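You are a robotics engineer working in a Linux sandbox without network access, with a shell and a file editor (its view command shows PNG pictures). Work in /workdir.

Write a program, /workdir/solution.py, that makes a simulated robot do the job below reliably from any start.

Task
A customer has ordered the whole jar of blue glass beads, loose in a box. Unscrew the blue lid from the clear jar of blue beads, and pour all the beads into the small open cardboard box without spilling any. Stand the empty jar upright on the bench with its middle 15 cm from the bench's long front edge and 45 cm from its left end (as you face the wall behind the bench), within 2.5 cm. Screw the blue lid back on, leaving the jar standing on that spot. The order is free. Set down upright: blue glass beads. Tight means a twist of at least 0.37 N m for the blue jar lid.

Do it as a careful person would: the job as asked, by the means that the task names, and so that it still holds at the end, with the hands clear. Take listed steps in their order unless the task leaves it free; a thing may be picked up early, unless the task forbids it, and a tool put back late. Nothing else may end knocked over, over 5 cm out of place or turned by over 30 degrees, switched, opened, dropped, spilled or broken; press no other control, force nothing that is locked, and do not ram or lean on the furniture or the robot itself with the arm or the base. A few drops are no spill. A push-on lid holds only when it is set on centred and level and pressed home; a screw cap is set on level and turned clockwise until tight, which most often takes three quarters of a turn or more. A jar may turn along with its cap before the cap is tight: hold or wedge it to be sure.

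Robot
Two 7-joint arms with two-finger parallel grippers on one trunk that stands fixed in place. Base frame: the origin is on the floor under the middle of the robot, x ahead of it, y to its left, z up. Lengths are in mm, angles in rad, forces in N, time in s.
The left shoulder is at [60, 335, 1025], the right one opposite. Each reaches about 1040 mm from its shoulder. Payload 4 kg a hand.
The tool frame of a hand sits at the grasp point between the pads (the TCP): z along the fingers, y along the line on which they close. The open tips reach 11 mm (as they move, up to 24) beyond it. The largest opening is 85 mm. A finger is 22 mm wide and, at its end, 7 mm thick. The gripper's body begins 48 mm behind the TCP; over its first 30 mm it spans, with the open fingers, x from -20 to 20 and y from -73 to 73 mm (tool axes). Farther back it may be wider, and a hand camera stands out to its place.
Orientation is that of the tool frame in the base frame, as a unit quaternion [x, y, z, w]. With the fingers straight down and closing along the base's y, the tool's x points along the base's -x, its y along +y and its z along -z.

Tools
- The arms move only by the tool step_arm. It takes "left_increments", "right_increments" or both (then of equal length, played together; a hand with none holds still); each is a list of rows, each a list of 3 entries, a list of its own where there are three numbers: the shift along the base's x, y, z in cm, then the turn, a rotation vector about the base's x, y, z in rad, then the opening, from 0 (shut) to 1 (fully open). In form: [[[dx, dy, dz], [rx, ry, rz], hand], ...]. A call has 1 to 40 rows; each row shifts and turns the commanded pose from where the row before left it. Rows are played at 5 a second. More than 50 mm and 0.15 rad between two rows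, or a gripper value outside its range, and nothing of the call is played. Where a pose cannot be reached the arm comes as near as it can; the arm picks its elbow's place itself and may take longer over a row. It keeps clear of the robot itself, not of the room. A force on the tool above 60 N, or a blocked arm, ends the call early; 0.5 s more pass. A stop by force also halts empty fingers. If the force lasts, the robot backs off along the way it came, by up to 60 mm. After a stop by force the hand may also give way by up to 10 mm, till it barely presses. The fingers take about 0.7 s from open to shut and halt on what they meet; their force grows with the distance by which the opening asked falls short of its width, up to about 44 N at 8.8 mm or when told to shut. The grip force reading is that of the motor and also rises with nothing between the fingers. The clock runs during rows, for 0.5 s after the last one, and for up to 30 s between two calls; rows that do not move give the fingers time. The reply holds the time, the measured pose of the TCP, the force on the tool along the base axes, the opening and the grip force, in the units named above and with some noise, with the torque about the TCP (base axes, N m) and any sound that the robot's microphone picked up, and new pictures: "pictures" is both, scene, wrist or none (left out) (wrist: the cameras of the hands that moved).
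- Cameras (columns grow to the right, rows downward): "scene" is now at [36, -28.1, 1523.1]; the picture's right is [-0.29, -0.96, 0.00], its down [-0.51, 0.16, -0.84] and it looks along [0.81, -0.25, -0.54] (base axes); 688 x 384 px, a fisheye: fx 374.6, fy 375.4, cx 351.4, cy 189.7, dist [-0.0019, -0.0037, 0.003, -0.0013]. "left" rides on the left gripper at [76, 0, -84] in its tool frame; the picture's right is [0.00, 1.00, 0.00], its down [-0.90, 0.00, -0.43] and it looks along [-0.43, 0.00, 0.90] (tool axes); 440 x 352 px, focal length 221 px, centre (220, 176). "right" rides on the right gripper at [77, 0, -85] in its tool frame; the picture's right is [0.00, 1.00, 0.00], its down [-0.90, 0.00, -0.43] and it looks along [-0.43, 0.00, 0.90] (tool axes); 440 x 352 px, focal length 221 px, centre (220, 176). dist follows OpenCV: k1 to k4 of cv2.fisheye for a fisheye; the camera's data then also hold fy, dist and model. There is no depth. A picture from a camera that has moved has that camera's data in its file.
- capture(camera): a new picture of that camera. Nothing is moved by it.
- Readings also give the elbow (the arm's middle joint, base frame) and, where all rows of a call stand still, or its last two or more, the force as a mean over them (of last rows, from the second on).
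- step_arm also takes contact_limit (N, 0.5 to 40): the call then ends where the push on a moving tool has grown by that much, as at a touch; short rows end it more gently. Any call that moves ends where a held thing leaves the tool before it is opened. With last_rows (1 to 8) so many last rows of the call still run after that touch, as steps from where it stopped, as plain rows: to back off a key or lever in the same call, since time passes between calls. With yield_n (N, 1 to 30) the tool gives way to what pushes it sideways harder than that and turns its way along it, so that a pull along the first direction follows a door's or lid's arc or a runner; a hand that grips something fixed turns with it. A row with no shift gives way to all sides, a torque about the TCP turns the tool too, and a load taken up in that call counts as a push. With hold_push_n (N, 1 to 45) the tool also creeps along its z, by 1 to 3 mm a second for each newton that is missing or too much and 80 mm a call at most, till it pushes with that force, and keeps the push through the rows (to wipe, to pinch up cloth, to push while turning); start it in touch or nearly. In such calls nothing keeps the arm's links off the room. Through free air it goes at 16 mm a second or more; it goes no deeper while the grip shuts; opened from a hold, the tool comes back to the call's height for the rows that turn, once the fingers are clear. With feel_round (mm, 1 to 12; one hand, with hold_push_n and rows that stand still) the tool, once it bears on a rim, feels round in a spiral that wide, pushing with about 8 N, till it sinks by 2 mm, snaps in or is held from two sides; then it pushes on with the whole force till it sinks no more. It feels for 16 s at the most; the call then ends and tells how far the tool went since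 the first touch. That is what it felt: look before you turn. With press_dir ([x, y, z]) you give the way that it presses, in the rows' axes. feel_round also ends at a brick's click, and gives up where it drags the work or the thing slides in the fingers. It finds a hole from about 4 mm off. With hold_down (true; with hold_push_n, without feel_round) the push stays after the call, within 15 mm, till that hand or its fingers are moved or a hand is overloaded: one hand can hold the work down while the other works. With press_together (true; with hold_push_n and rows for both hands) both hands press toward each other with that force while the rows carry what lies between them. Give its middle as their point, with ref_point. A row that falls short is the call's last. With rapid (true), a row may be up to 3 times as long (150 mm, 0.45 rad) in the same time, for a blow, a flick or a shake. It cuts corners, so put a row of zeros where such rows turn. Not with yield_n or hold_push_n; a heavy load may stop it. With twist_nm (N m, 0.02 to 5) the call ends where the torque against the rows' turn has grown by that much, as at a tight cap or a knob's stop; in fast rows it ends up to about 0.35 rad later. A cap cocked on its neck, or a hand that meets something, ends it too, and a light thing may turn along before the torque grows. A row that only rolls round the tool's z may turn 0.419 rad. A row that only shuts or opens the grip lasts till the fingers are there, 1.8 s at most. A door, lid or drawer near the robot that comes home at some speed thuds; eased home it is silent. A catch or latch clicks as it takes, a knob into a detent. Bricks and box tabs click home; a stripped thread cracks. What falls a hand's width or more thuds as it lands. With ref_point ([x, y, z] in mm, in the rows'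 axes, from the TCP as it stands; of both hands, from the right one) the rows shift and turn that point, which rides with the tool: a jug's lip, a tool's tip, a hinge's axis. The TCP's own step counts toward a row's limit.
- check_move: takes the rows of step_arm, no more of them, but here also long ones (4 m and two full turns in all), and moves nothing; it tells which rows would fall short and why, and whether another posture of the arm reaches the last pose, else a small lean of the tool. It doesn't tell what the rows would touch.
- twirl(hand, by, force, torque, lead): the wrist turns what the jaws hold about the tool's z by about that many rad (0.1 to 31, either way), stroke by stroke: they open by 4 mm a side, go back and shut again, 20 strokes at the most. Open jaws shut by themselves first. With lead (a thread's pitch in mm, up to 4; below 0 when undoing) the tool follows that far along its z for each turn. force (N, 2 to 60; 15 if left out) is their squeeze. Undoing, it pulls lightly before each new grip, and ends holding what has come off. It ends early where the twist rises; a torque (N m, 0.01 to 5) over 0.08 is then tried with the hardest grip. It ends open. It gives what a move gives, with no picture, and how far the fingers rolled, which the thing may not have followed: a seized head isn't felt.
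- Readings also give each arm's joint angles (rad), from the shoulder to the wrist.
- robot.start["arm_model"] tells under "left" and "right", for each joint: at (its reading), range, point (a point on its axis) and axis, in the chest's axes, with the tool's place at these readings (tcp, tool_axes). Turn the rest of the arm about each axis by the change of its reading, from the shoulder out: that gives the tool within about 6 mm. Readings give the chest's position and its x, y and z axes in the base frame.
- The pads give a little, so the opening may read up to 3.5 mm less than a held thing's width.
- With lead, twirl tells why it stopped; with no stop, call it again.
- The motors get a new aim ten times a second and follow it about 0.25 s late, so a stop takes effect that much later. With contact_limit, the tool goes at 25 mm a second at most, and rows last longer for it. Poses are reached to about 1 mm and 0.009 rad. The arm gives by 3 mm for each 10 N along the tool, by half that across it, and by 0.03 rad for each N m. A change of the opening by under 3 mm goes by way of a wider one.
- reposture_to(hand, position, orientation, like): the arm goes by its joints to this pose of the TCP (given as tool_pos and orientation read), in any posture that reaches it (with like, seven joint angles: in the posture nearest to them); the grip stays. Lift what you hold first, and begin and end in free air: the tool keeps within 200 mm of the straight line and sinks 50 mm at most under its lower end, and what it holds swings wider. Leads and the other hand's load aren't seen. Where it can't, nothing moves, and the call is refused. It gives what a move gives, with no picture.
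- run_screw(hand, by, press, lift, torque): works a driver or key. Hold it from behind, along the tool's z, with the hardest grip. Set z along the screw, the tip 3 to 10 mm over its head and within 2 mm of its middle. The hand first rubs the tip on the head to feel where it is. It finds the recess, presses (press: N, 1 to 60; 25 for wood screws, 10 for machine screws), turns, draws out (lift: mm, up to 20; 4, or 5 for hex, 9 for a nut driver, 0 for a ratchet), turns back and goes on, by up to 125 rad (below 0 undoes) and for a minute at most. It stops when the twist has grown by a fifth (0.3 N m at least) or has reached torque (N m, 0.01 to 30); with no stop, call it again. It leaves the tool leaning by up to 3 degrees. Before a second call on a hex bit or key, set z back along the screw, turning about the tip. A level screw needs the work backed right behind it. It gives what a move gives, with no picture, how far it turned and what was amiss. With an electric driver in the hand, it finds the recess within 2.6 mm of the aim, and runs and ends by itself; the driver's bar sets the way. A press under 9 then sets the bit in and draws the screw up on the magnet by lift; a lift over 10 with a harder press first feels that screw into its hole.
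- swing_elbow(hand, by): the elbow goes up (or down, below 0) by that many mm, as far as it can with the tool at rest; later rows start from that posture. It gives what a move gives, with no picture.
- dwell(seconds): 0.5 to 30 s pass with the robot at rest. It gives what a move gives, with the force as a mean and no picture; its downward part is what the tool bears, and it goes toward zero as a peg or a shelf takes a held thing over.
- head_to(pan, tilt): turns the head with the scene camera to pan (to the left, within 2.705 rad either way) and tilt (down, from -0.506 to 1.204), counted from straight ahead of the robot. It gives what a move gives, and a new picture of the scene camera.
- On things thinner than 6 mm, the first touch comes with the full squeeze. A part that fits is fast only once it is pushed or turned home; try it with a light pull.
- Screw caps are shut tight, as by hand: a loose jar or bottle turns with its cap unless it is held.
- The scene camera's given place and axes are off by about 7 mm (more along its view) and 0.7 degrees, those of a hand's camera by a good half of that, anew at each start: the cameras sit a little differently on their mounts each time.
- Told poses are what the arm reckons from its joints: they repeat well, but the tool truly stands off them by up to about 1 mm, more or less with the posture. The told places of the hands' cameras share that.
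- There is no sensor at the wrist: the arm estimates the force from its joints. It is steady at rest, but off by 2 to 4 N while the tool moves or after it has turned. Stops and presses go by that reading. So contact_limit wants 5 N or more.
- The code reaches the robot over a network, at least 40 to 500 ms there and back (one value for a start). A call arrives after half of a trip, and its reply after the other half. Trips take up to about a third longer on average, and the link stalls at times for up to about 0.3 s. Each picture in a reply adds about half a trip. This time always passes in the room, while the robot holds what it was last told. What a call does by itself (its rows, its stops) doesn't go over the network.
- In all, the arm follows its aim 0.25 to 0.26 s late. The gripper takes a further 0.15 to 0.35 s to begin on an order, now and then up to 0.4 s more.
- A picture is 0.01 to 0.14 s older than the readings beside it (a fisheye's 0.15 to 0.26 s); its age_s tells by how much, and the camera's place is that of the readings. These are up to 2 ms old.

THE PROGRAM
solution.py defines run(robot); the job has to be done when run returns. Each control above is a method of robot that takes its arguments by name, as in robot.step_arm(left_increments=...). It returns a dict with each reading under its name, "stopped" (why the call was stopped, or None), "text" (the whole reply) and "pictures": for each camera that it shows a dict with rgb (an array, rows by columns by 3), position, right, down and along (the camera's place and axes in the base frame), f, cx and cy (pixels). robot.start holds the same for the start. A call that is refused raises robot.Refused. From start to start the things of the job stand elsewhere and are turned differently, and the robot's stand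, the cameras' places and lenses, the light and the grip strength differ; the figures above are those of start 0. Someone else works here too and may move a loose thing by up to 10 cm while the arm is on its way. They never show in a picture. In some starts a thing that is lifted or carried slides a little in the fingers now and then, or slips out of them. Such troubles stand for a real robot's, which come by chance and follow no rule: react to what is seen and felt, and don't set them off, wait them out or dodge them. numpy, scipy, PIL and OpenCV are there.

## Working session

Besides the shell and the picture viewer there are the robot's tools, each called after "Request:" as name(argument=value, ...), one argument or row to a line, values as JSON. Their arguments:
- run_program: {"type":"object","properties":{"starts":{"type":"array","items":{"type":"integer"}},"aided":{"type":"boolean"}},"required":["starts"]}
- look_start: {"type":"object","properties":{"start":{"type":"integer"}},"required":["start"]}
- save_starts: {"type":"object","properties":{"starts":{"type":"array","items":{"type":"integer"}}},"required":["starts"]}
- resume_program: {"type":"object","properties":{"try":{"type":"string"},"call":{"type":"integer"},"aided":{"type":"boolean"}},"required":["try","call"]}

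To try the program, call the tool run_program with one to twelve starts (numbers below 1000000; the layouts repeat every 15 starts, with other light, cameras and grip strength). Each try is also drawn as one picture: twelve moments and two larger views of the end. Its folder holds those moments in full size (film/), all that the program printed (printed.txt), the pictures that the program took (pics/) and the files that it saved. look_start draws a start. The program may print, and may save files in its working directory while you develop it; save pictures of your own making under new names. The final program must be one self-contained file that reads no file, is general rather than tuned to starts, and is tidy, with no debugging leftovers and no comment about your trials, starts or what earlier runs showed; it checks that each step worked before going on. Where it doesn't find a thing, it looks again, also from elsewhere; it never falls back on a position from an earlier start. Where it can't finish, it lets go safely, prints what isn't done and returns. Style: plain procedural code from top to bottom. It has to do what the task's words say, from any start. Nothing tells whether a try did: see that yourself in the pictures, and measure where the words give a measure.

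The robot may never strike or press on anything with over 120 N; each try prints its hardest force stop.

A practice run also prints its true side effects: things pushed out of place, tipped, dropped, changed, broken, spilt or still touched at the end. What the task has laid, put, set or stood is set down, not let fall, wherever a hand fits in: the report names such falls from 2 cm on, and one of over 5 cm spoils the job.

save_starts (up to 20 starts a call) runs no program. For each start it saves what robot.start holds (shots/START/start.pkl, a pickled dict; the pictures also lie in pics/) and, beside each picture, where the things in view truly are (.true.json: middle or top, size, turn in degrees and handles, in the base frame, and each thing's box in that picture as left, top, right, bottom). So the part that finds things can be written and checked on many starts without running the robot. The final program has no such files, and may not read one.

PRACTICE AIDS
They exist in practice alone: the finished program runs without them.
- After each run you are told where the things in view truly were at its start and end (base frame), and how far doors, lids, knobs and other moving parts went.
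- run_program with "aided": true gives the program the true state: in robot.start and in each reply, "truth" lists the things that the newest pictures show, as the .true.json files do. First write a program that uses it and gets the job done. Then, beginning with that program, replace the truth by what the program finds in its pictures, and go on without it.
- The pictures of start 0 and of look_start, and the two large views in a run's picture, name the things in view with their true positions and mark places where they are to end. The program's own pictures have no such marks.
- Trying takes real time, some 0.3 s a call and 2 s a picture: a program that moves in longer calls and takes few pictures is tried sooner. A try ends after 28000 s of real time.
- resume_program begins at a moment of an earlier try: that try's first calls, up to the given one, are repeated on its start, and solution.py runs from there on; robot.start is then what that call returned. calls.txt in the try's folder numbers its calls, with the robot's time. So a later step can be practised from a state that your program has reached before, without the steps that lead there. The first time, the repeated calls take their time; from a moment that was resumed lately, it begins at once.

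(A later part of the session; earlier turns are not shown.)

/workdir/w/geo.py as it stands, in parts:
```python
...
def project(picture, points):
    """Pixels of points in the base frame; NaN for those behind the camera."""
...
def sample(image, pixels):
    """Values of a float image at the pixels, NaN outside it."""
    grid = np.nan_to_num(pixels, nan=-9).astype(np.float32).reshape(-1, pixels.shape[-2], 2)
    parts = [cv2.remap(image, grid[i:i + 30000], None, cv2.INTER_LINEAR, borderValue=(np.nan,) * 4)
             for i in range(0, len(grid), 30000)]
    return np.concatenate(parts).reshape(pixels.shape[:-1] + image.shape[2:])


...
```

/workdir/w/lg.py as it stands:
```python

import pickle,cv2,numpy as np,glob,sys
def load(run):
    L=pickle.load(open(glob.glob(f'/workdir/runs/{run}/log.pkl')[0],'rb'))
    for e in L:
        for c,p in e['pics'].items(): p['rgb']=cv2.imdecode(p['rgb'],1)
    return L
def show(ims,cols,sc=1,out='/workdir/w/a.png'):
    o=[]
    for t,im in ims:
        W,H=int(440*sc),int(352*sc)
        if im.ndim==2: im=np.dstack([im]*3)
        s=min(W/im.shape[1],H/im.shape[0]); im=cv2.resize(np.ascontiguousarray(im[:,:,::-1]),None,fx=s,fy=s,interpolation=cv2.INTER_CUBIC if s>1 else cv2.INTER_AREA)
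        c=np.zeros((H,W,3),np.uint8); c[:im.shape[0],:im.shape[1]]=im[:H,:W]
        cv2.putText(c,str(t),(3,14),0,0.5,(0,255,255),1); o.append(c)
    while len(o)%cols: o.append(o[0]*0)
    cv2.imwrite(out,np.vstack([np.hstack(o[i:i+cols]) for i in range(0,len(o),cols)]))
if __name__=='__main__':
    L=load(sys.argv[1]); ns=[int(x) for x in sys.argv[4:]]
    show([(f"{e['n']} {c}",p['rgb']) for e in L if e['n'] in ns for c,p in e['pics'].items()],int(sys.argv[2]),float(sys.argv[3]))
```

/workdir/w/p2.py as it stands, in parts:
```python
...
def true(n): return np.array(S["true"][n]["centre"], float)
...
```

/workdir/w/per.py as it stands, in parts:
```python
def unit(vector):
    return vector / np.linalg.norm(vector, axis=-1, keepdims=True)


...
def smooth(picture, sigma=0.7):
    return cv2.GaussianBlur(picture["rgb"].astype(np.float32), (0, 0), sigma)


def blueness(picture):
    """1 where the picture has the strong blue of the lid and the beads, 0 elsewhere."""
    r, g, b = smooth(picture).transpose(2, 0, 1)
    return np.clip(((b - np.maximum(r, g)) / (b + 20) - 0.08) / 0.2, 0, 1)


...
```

View /workdir/w/m0.png

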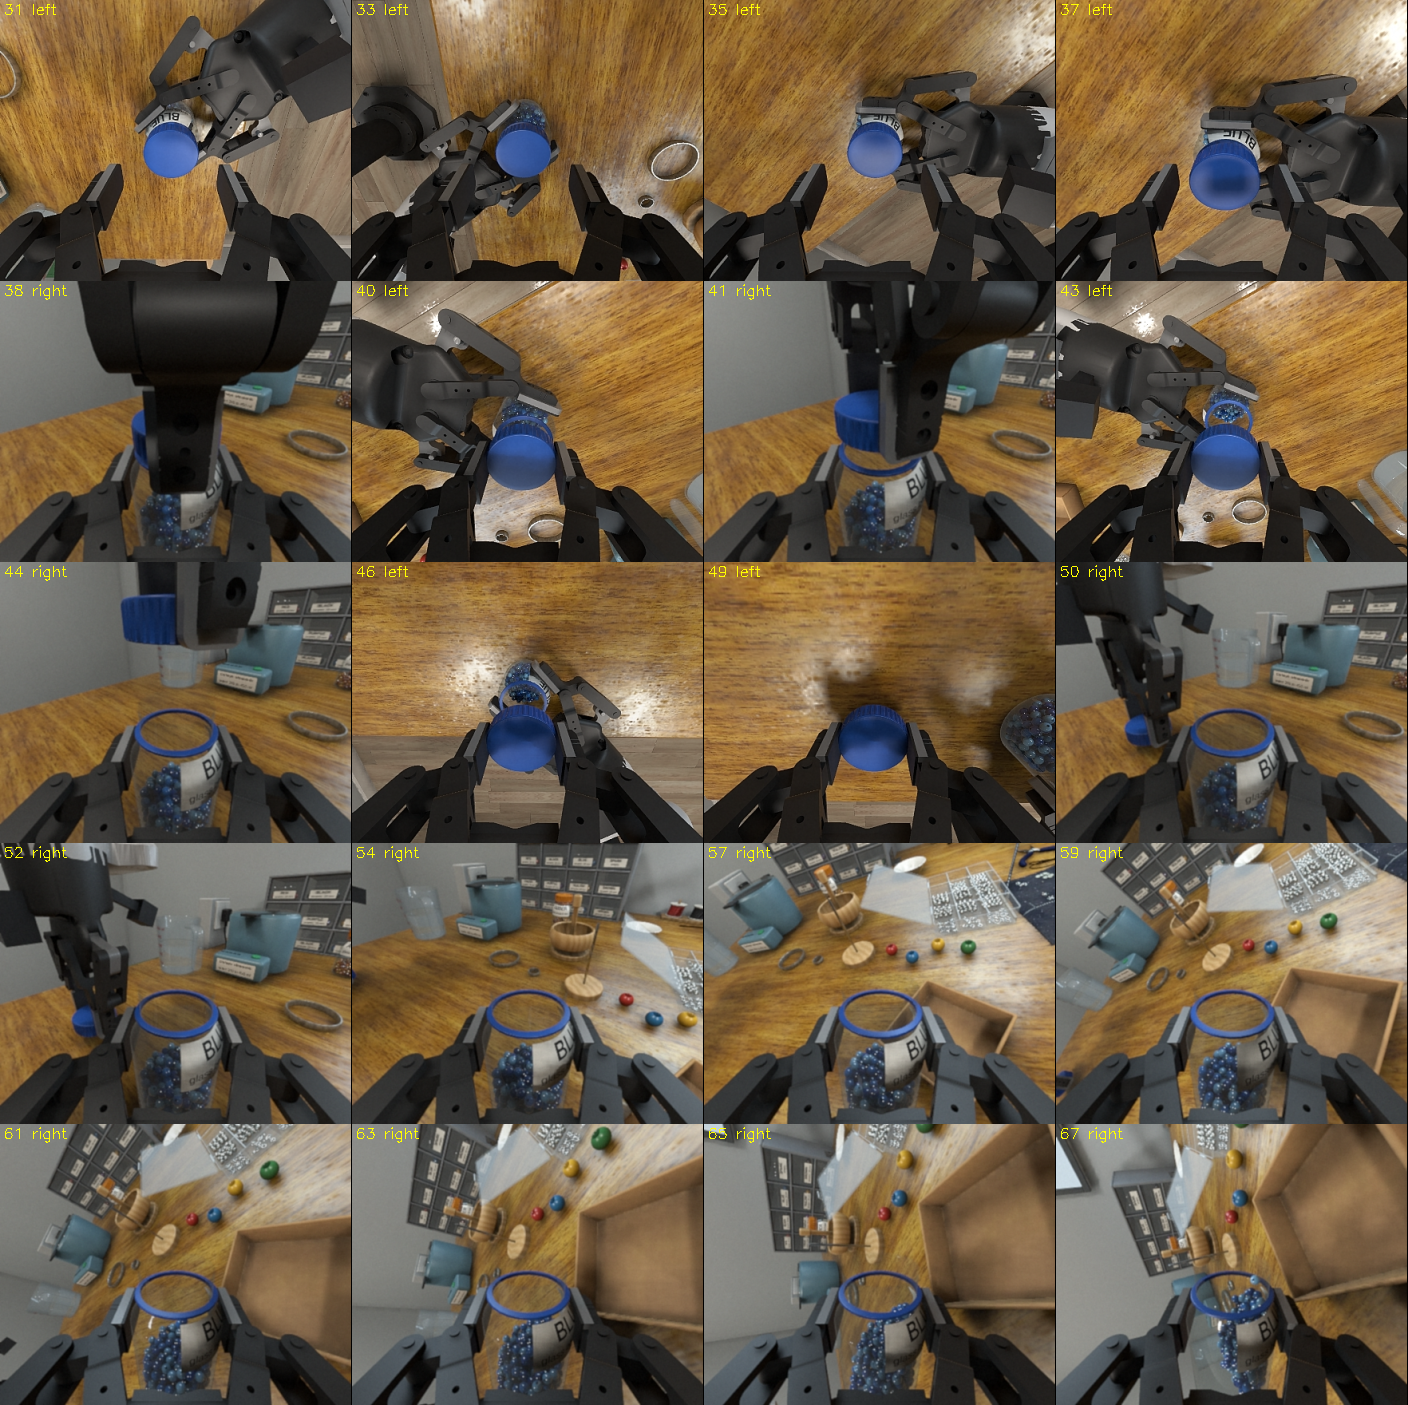

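View /workdir/w/m1.png

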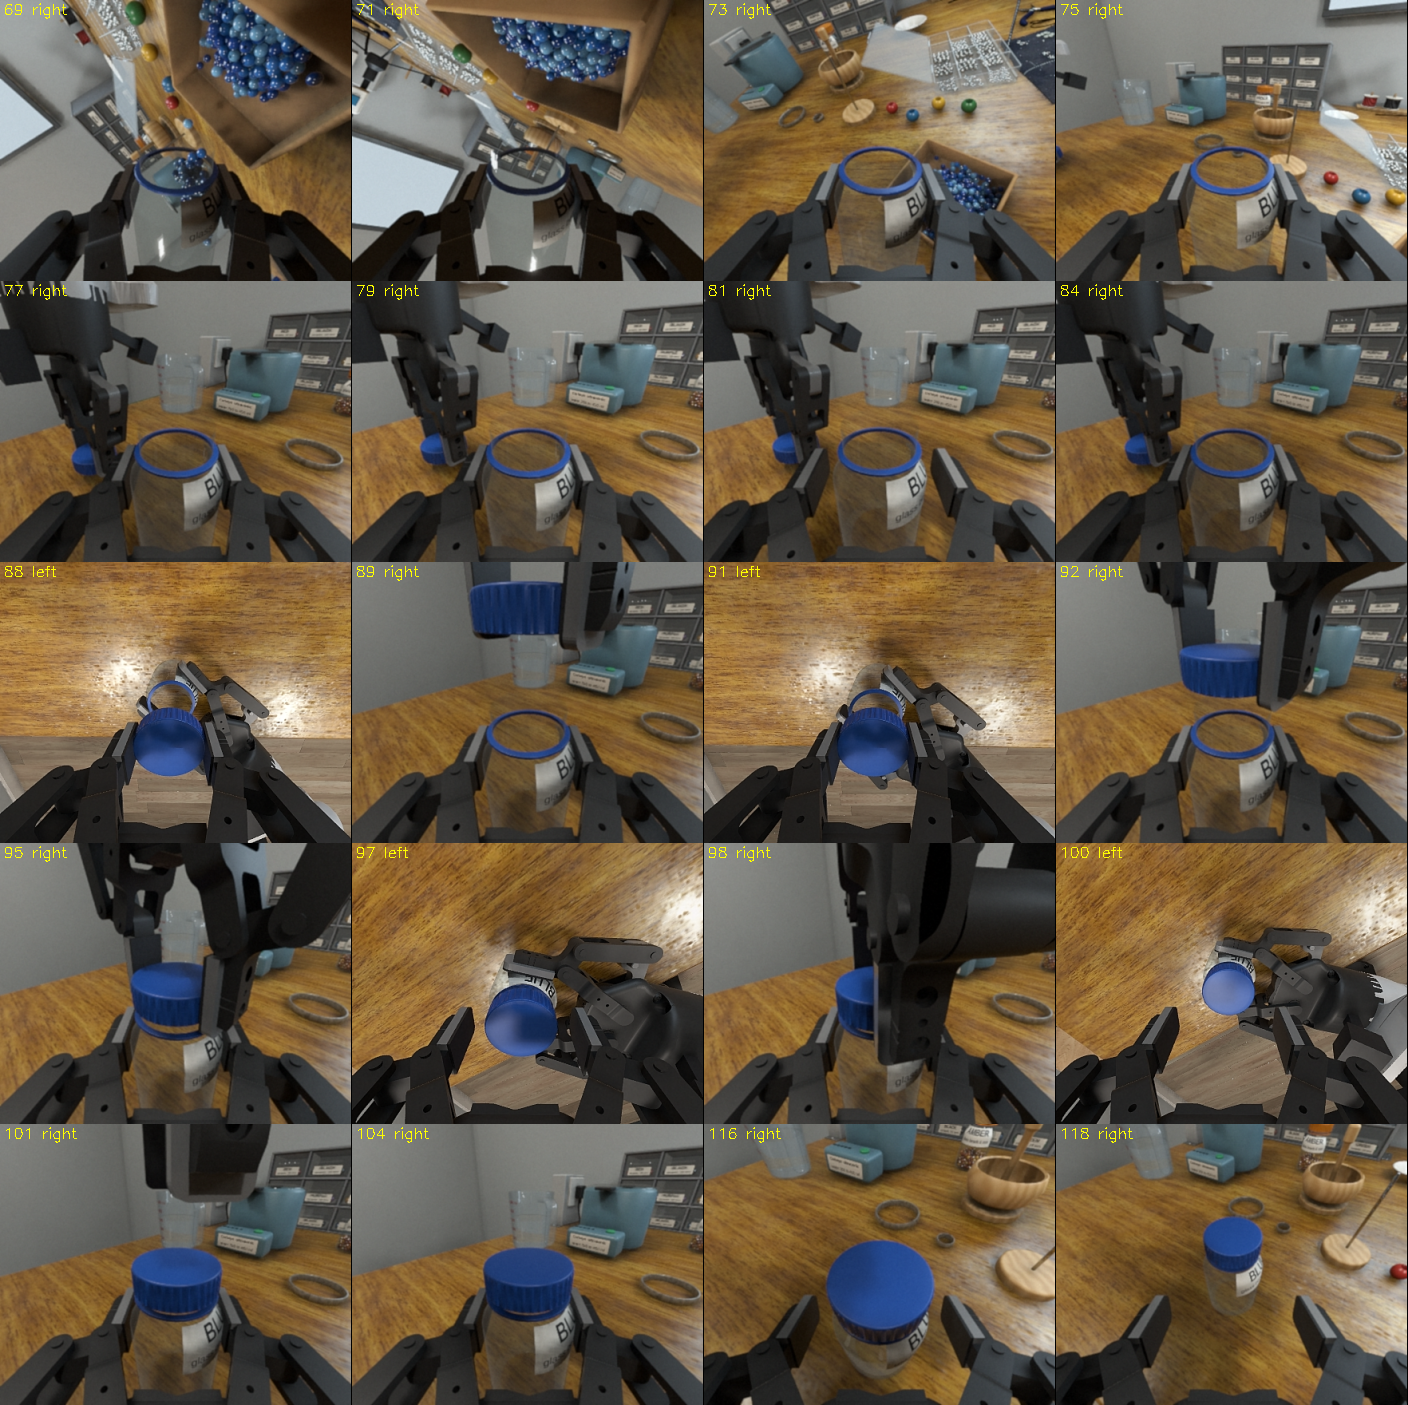

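```bash
cd /workdir; cat > w/t0.py <<'E'
import sys,os,time; sys.path.insert(0,'/workdir/w')
from lg import *
for f in ('consts','geo','per'): exec(open(f'/workdir/w/{f}.py').read())
np.set_printoptions(precision=1,suppress=True,linewidth=200)
ims=[]
for r in sorted(glob.glob('/workdir/runs/009*')):
    L=load(os.path.basename(r)); J=[e['truth']['blue bead jar']['centre'] for e in L if 'blue bead jar' in e['truth']][0]
    for n,c in ((3,'left'),(4,'right'),(5,'scene'),(11,'right'),(15,'right')):
        p=L[n]['pics'][c]; u,v=project(p,[J[0],J[1],830]); h=int(p['f']*75/np.linalg.norm(np.array(J)-p['position']))
        im=cv2.getRectSubPix(p['rgb'],(2*h,2*h),(float(np.clip(u,0,p['rgb'].shape[1])),float(np.clip(v,0,351))))
        ims.append(cv2.resize(im,(140,140),interpolation=cv2.INTER_CUBIC))
ims=np.array(ims).reshape(6,10,140,140,3)
cv2.imwrite('/workdir/w/a.png',np.vstack([np.hstack(r) for r in ims])[:,:,::-1])
E
python3 w/t0.py
```

```text
(no output)
```

View /workdir/w/a.png

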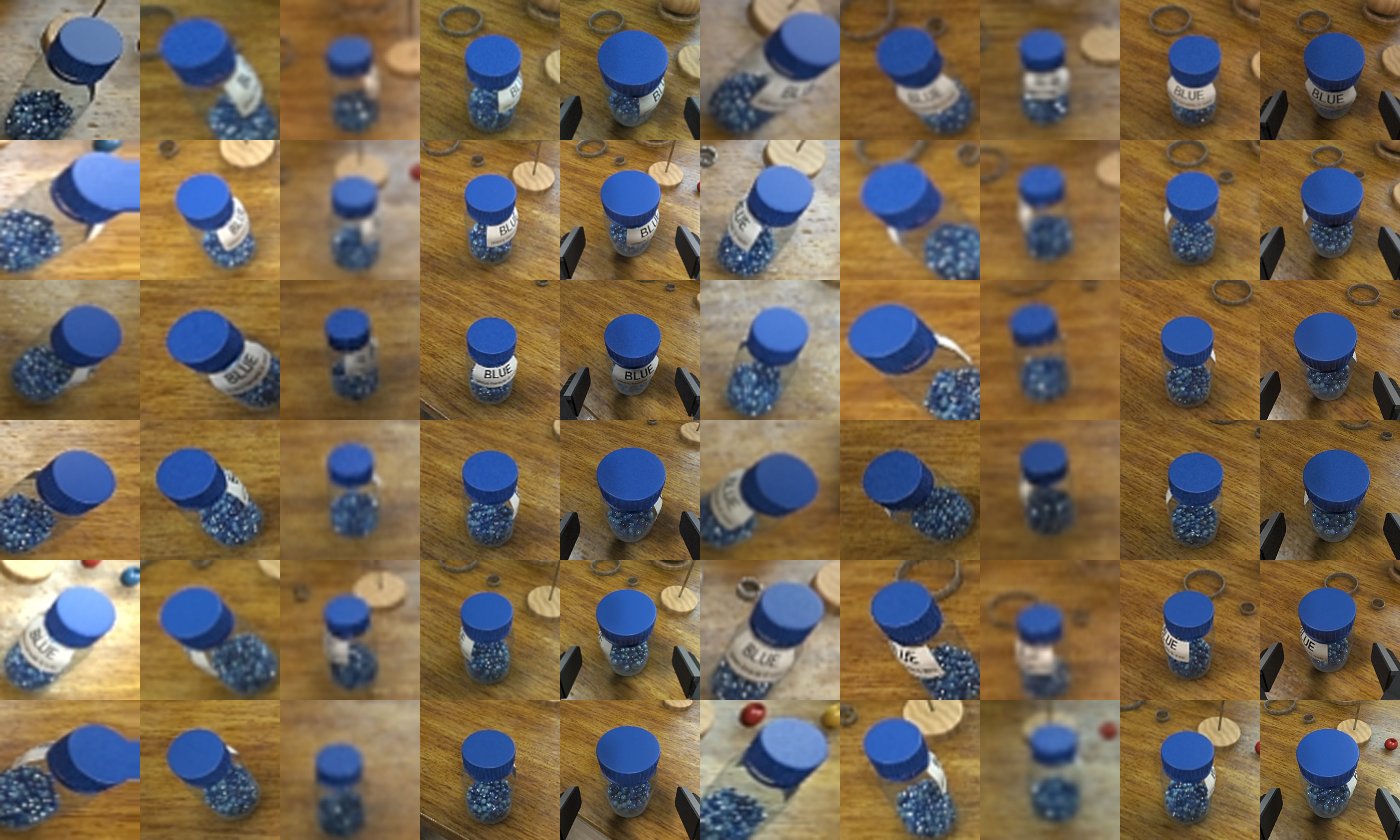

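```bash
cd /workdir; cat > w/rnd.py <<'E'


def outline(picture, shape, tops, axes):
    """Pixels on the outline of a round blue part at each pose, and the ways that lead out of the blue."""
    radius, height, hole = shape
    tops, axes = tops[:, None], axes[:, None]
    across = unit(np.cross(axes, picture["right"]))
    angles = np.linspace(0, 2 * np.pi, 40, endpoint=False)[:, None]
    spokes = np.cos(angles) * across + np.sin(angles) * np.cross(axes, across)
    pixels, ways = [], []
    for size, sign in ((radius, 1), (hole, -1))[:2 if hole else 1]:
        upper, lower = (project(picture, tops - drop * axes + size * spokes) for drop in (0, height))
        tangent = unit(np.roll(upper, 1, 1) - np.roll(upper, -1, 1))
        way = tangent[..., ::-1] * [1, -1]
        way *= sign * np.sign(np.sum(way * (upper - upper.mean(1, keepdims=True)), -1, keepdims=True))
        pixels.append(np.where(np.sum((upper - lower) * way, -1, keepdims=True) > 0, upper, lower))
        ways.append(way)
    return np.concatenate(pixels, 1), np.concatenate(ways, 1)


def contrast(picture, image, shape, tops, axes, gap):
    """By how much the image is higher inside each outline than outside it."""
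    pixels, ways = outline(picture, shape, tops, axes)
    step = sample(image, pixels - gap * ways) - sample(image, pixels + gap * ways)
    return np.nan_to_num(step).mean(1)


def fit_round(picture, shape, top, axis, shifts, leans=()):
    """Fit a round blue part, free to shift and lean as far as the given vectors: quality, top's middle, axis."""
    free = np.array([np.r_[v, 0, 0, 0] for v in shifts] + [np.r_[0, 0, 0, 30 * v] for v in leans])
    reach = np.linalg.norm(free, axis=1)
    free /= reach[:, None]

    def poses(amounts):
        moved = np.atleast_2d(amounts) @ free
        return top + moved[:, :3], unit(axis + moved[:, 3:] / 30)

    r, g, b = smooth(picture, 1.0).transpose(2, 0, 1)
    tint, blue = b - 0.3 * r - 0.7 * g, blueness(picture)
    grid = np.stack(np.meshgrid(*(np.arange(-(n // 1.5), n // 1.5 + 1) * 1.5 for n in reach)), -1)
    grid = grid.reshape(-1, len(reach))
    best = grid[np.argmax(contrast(picture, np.maximum(tint, 0), shape, *poses(grid), 2.5))]
    for size in (1.5, 0.5):
        best = minimize(lambda x: -contrast(picture, tint, shape, *poses(x), 1.2)[0], best, method="Nelder-Mead",
                        options={"initial_simplex": np.vstack([best, best + size * np.eye(len(best))]),
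                                 "xatol": 0.02, "fatol": 0.01}).x
    tops, axes = poses(best)
    return contrast(picture, blue, shape, tops, axes, 2.5)[0], tops[0], axes[0]
E
cat > w/t1.py <<'E'
import sys,os,time; sys.path.insert(0,'/workdir/w')
from lg import *
for f in ('consts','geo','per','rnd'): exec(open(f'/workdir/w/{f}.py').read())
np.set_printoptions(precision=1,suppress=True,linewidth=200)
def draw(p,shape,top,axis,sc=3):
    px,w=outline(p,shape,top[None],axis[None]); c=px[0].mean(0); h=70
    x0,y0=int(c[0])-h,int(c[1])-h
    im=cv2.getRectSubPix(p['rgb'],(2*h+1,2*h+1),(x0+h,y0+h)); im=cv2.resize(im,None,fx=sc,fy=sc,interpolation=cv2.INTER_CUBIC)
    for q in px[0]: cv2.circle(im,(int(round((q[0]-x0+.5)*sc-.5)),int(round((q[1]-y0+.5)*sc-.5))),1,(255,255,0),-1)
    return im
X,Y,Z=np.eye(3)
if __name__=='__main__':
  ims=[]
  for run in ('008_start1','008_start4'):
    L=load(run); J=np.array([e['truth']['blue bead jar']['centre'] for e in L[:27] if 'blue bead jar' in e['truth']][-1])
    for n,c,shape,z in ((26,'right',(23.5,21,0),856.4),(31,'left',(23.5,21,0),856.4),(33,'left',(23.5,21,0),856.4),(50,'right',(23.3,2.5,20.5),838),(49,'left',(23.5,15,0),0)):
        p=L[n]['pics'][c]; top=np.r_[J[:2],z] if z else np.array(L[n-1]['r']['left_tool_pos'])-[0,0,7]
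        t0=time.time(); q,t,a=fit_round(p,shape,top,Z,[6*X,6*Y,6*Z],[0.1*X,0.1*Y] if n==50 else [])
        print(run,n,round(q,2),t-top,a*57,round(time.time()-t0,2)); ims.append((n,draw(p,shape,t,a)))
  show(ims,5,0.75*1.0)
E
python3 w/t1.py
```

```text
008_start1 26 0.96 [ 2.9  2.1 -1.2] [ 0.  0. 57.] 0.09
008_start1 31 1.0 [ 4.   1.3 -2.4] [ 0.  0. 57.] 0.08
008_start1 33 0.85 [-4.   1.8 -1.7] [ 0.  0. 57.] 0.08
008_start1 50 0.96 [1.1 0.7 0.7] [ 0.5  0.5 57. ] 0.84
008_start1 49 0.96 [-0.8  4.1 -1.6] [ 0.  0. 57.] 0.08
008_start4 26 0.97 [-1.8 -4.5  2. ] [ 0.  0. 57.] 0.07
008_start4 31 0.88 [-4.   1.6  7.9] [ 0.  0. 57.] 0.08
008_start4 33 0.95 [ 3.9 -1.8  8. ] [ 0.  0. 57.] 0.07
008_start4 50 0.97 [-3.9 -6.   3.8] [ 0.1  0.1 57. ] 0.68
008_start4 49 0.92 [-1.8 -4.3  6.5] [ 0.  0. 57.] 0.08
```

View /workdir/w/a.png

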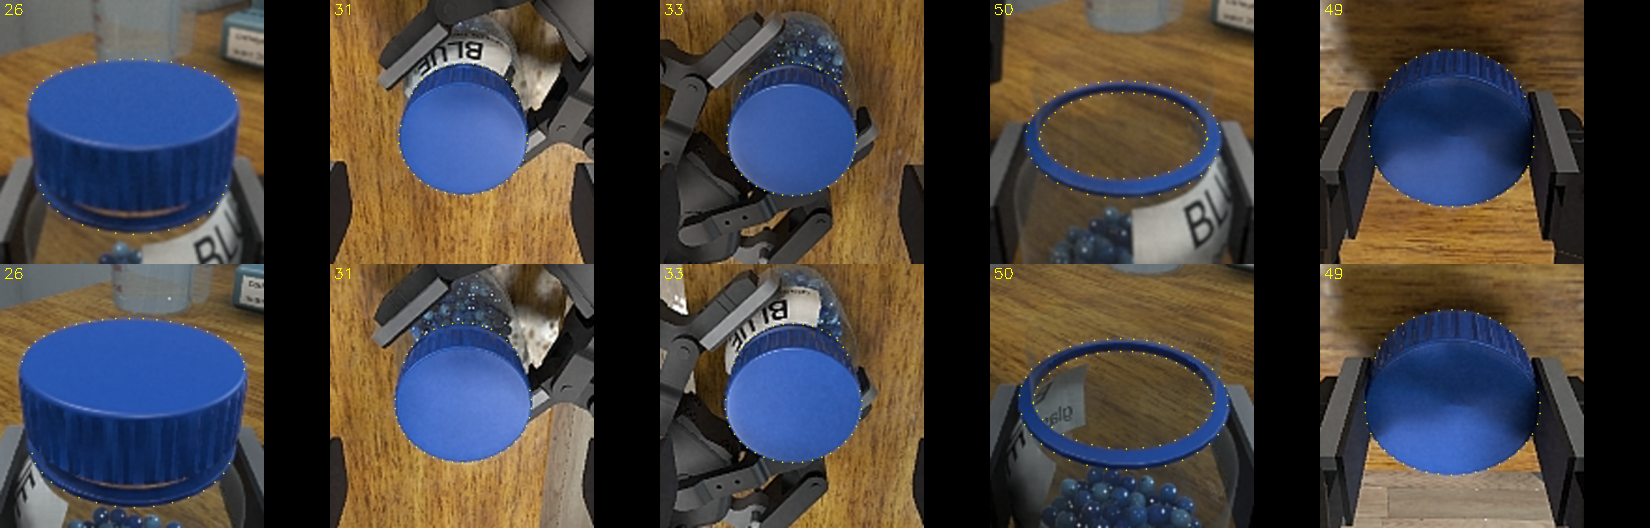

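```bash
cd /workdir; cat > w/t2.py <<'E'
from t1 import *
for shape in ((23.5,21,0),(23.2,20,0),(23.0,19.5,0)):
  D=[];Q=[]
  for r in sorted(glob.glob('/workdir/runs/009*')):
    L=load(os.path.basename(r)); d=[]
    for n in (11,13,15):
        J=np.array(L[n]['truth']['blue bead jar']['centre']); p=L[n]['pics']['right']; top=np.r_[J[:2],856.4]
        q,t,a=fit_round(p,shape,top,Z,[9*X,9*Y,9*Z]); R=Rotation.from_quat(L[n-1]['r']['right_orientation']).as_matrix()
        d.append((t-top)@R); Q.append(q)
    D.append(d)
  D=np.array(D); print(shape,np.mean(Q).round(2),np.min(Q).round(2)); print(D.mean(0)); print(D.std(0)); print((D[:,0]-D[:,2]).std(0))
print(D[:,2])
print(L[15]['truth']['blue jar lid'])
for run in ('008_start1','008_start4'):
    L=load(run); J=np.array([e['truth']['blue bead jar']['centre'] for e in L[:27] if 'blue bead jar' in e['truth']][-1])
    for shape,n,z in (((23.2,20,0),26,856.4),((23.3,2.5,20.5),50,839),((23.5,2.5,20.5),50,839),((23.5,2,20.3),50,839),((23.5,3,20.3),50,839),((23.5,2,20.7),50,839)):
        p=L[n]['pics']['right']; top=np.r_[J[:2],z]
        q,t,a=fit_round(p,shape,top,Z,[6*X,6*Y,6*Z],[0.05*X,0.05*Y])
        r,g,b=smooth(p,1.0).transpose(2,0,1)
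        print(shape,round(q,2),t-top,a*57,contrast(p,b-.3*r-.7*g,shape,t[None],a[None],1.2))
E
cd w; python3 t2.py
```

```text
(23.5, 21, 0) 0.91 0.83
[[-0.7  0.5  3.1]
 [-0.4  0.4  1.9]
 [-0.2  0.3  1.3]]
[[2.7 2.6 6.5]
 [2.6 2.5 6.5]
 [2.7 2.4 6.5]]
[0.5 0.6 0.5]
(23.2, 20, 0) 0.91 0.84
[[ 0.3  0.6 -0.8]
 [ 0.1  0.4 -0.4]
 [ 0.3  0.3 -0.1]]
[[2.6 2.6 6.3]
 [2.5 2.4 6.4]
 [2.6 2.4 6.4]]
[0.5 0.6 0.4]
(23.0, 19.5, 0) 0.91 0.84
[[ 0.8  0.6 -3. ]
 [ 0.4  0.4 -1.8]
 [ 0.6  0.3 -1.1]]
[[2.6 2.5 6.1]
 [2.5 2.4 6.2]
 [2.6 2.3 6.3]]
[0.6 0.6 0.6]
[[  2.3   2.1 -12.7]
 [ -2.3   3.3   0.7]
 [ -0.6   0.5   3.1]
 [  2.2   1.6  -0.8]
 [ -5.4   2.1   8.8]
 [ -1.6  -2.7  -1.9]
 [  4.    0.6  -9.9]
 [  2.    4.4  -8.2]
 [  0.2  -2.8   2.7]
 [  0.8  -2.2   7.8]
 [  3.9  -1.3  -2.3]
 [  1.2  -1.7  -0.7]]
{'name': 'blue jar lid', 'centre': [871.0, 45.0, 849.0], 'size': [47.0, 47.0, 15.0], 'yaw': 40.0, 'tilt': 0, 'foot_top_z': [841.0, 856.0]}
(23.2, 20, 0) 0.99 [ 1.1  0.6 -0.1] [ 0.8  0.8 57. ] [54.1]
(23.3, 2.5, 20.5) 0.96 [ 1.3  1.  -0.5] [ 0.3  0.3 57. ] [44.6]
(23.5, 2.5, 20.5) 0.96 [ 1.3  1.  -0.5] [ 0.4  0.5 57. ] [44.]
(23.5, 2, 20.3) 0.97 [ 1.   0.9 -0.5] [ 0.4  0.5 57. ] [45.]
(23.5, 3, 20.3) 0.87 [ 1.4  1.1 -0.5] [ 0.1  0.2 57. ] [39.2]
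(23.5, 2, 20.7) 0.97 [ 1.5  1.2 -0.9] [ 0.4  0.4 57. ] [46.]
(23.2, 20, 0) 0.98 [-3.2 -5.7  2.7] [ 0.2  0.1 57. ] [66.]
(23.3, 2.5, 20.5) 0.97 [-3.9 -6.1  2.8] [ 0.2  0.1 57. ] [44.8]
(23.5, 2.5, 20.5) 0.97 [-3.7 -5.8  2.5] [ 0.1  0.2 57. ] [43.6]
(23.5, 2, 20.3) 0.97 [-3.9 -6.   2.5] [ 0.   0.1 57. ] [45.]
(23.5, 3, 20.3) 0.9 [-3.7 -5.9  2.6] [-0.1 -0.5 57. ] [37.2]
(23.5, 2, 20.7) 0.98 [-3.7 -5.9  2.4] [ 0.3  0.3 57. ] [46.7]
```

```bash
cd /workdir; cat w/kin.py | head -60; python3 - <<'E'
import json,glob,numpy as np,pickle
for s in range(15):
    T={}
    for f in glob.glob(f'/workdir/shots/{s}/pics/*.true.json'):
        d=json.load(open(f)); d=d if isinstance(d,list) else d.get('things',d)
        for x in d: T[x['name']]=x
    g=lambda n,k='centre': np.array(T[n][k][:2]) if n in T and k in T[n] else np.array([np.nan]*2)
    st=g('bench front strip','top'); goal=st+[20,500]; J=g('blue bead jar'); B=g('gift box')
    print(s,'front',st[0]-130,'left',st[1]+950,'J',J,'B',B,T.get('gift box',{}).get('yaw'),'B-goal',np.linalg.norm(B-goal).round(),'B-J',np.linalg.norm(B-J).round())
m=pickle.load(open('/workdir/shots/0/start.pkl','rb'))['arm_model']
print([j['range'] for j in m['left']['joints']] if 'joints' in m['left'] else m['left'])
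E
```

```text
import pickle, numpy as np
from scipy.spatial.transform import Rotation as Rot
from scipy.optimize import least_squares
d=pickle.load(open('/workdir/shots/0/start.pkl','rb'))
M=d['arm_model']; C=np.array([0,0,1024.8])
def fk(h,q,links=False):
    m=M[h]; R=np.eye(3); t=np.zeros(3); pts=[]
    for i in range(7):
        p=np.array(m['point'][i]); a=np.array(m['axis'][i]); a=a/np.linalg.norm(a)
        pts.append(R@p+t+C)
        Ri=Rot.from_rotvec(a*(q[i]-m['at'][i])).as_matrix()
        t=R@(p-Ri@p)+t; R=R@Ri
    P=R@np.array(m['tcp'])+t+C; RR=R@np.array(m['tool_axes']).T
    return (P,RR,np.array(pts)) if links else (P,RR)
def ik(h,P,R,q0,w=0.5):
    lo,hi=np.array(M[h]['range']).T
    q0=np.clip(q0,lo+1e-3,hi-1e-3)
    def f(q):
        p,r=fk(h,q)
        return np.r_[p-P,300*Rot.from_matrix(r@R.T).as_rotvec(),w*(q-q0)]
    s=least_squares(f,q0,bounds=(lo,hi))
    return s.x,np.linalg.norm(s.fun[:6])
def side(yaw,pitch):
    z=np.array([np.cos(yaw)*np.cos(pitch),np.sin(yaw)*np.cos(pitch),-np.sin(pitch)])
    y=np.array([np.sin(yaw),-np.cos(yaw),0]); x=np.cross(y,z)
    return np.c_[x,y,z]
if __name__=='__main__':
    np.set_printoptions(precision=2,suppress=True)
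    print(side(0,0))
    for P in [(899,114,805),(826,228,805),(700,37,805),(750,260,805),(650,260,805),(850,200,805)]:
        for dy in (-0.3,0,0.3):
            yaw=np.arctan2(P[1]+335,P[0]-60)+dy
            q,e=ik('right',np.array(P),side(yaw,0.35),np.array([0.6,0.9,-0.1,1.2,0,-0.7,0]))
            print(P,round(yaw,2),q,round(e,2),fk('right',q,True)[2][[3,5]].round().tolist())
    for P in [(750,260,849),(760,300,849),(760,260,900),(650,260,849),(780,260,849)]:
        q,e=ik('left',np.array(P),side(0,np.pi/2),np.array([0.1,0.9,-0.1,1.2,0,1.0,0]))
        print(P,q,round(e,2))
0 front 700.0 left 600.0 J [899. 114.] B [802. -73.] 0.0 B-goal 228.0 B-J 211.0
1 front 650.0 left 600.0 J [710.  76.] B [793. -90.] -122.0 B-goal 240.0 B-J 186.0
2 front 600.0 left 550.0 J [796.  72.] B [ 674. -153.] 108.0 B-goal 264.0 B-J 256.0
3 front 600.0 left 550.0 J [767.  12.] B [ 787. -217.] -121.0 B-goal 319.0 B-J 230.0
4 front 700.0 left 600.0 J [810. 190.] B [780.  34.] -93.0 B-goal 135.0 B-J 159.0
5 front 650.0 left 650.0 J [825. 177.] B [ 736. -253.] -160.0 B-goal 457.0 B-J 439.0
6 front 650.0 left 650.0 J [719. 147.] B [ 762. -266.] 8.0 B-goal 468.0 B-J 415.0
7 front 700.0 left 650.0 J [826. 228.] B [ 835. -169.] -144.0 B-goal 369.0 B-J 397.0
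8 front 650.0 left 600.0 J [734.  77.] B [ 751. -148.] -163.0 B-goal 302.0 B-J 226.0
9 front 600.0 left 550.0 J [697.  94.] B [727. -96.] -113.0 B-goal 197.0 B-J 192.0
10 front 700.0 left 600.0 J [835.  53.] B [789. -70.] 38.0 B-goal 228.0 B-J 131.0
11 front 600.0 left 650.0 J [767. 124.] B [ 702. -136.] 110.0 B-goal 339.0 B-J 268.0
12 front nan left nan J [881. 130.] B [ 771. -219.] 131.0 B-goal nan B-J 366.0
13 front 650.0 left 600.0 J [703.  37.] B [ 711. -395.] 139.0 B-goal 552.0 B-J 432.0
14 front 700.0 left 600.0 J [871.  45.] B [ 789. -122.] 10.0 B-goal 279.0 B-J 186.0
{'at': [0.04538, 0.13858, -0.32655, 1.3275, 0.04363, 1.68093, 2.77769], 'range': [[-3.05433, 3.05433], [-2.19911, 2.19911], [-3.05433, 3.05433], [0.03491, 2.53073], [-3.05433, 3.05433], [-2.04204, 2.04204], [-3.05433, 3.05433]], 'point': [[60.0, 330.0, -128.4], [60.2, 335.4, 0.0], [89.6, 340.4, 208.4], [116.3, 333.2, 417.0], [307.6, 253.5, 440.5], [405.9, 215.8, 452.4], [406.0, 215.4, 284.9]], 'axis': [[0.0, 0.0, -1.0], [0.0454, 0.999, 0.0], [0.138, -0.0063, 0.9904], [0.3603, 0.9318, -0.0443], [0.9286, -0.3538, 0.1115], [0.3562, 0.9344, -0.001], [0.0012, -0.0015, -1.0]], 'slides': [False, False, False, False, False, False, False], 'tcp': [406.2, 215.2, 142.9], 'tool_axes': [[-1.0, 0.0003, -0.0012], [0.0003, 1.0, -0.0015], [0.0012, -0.0015, -1.0]]}
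```

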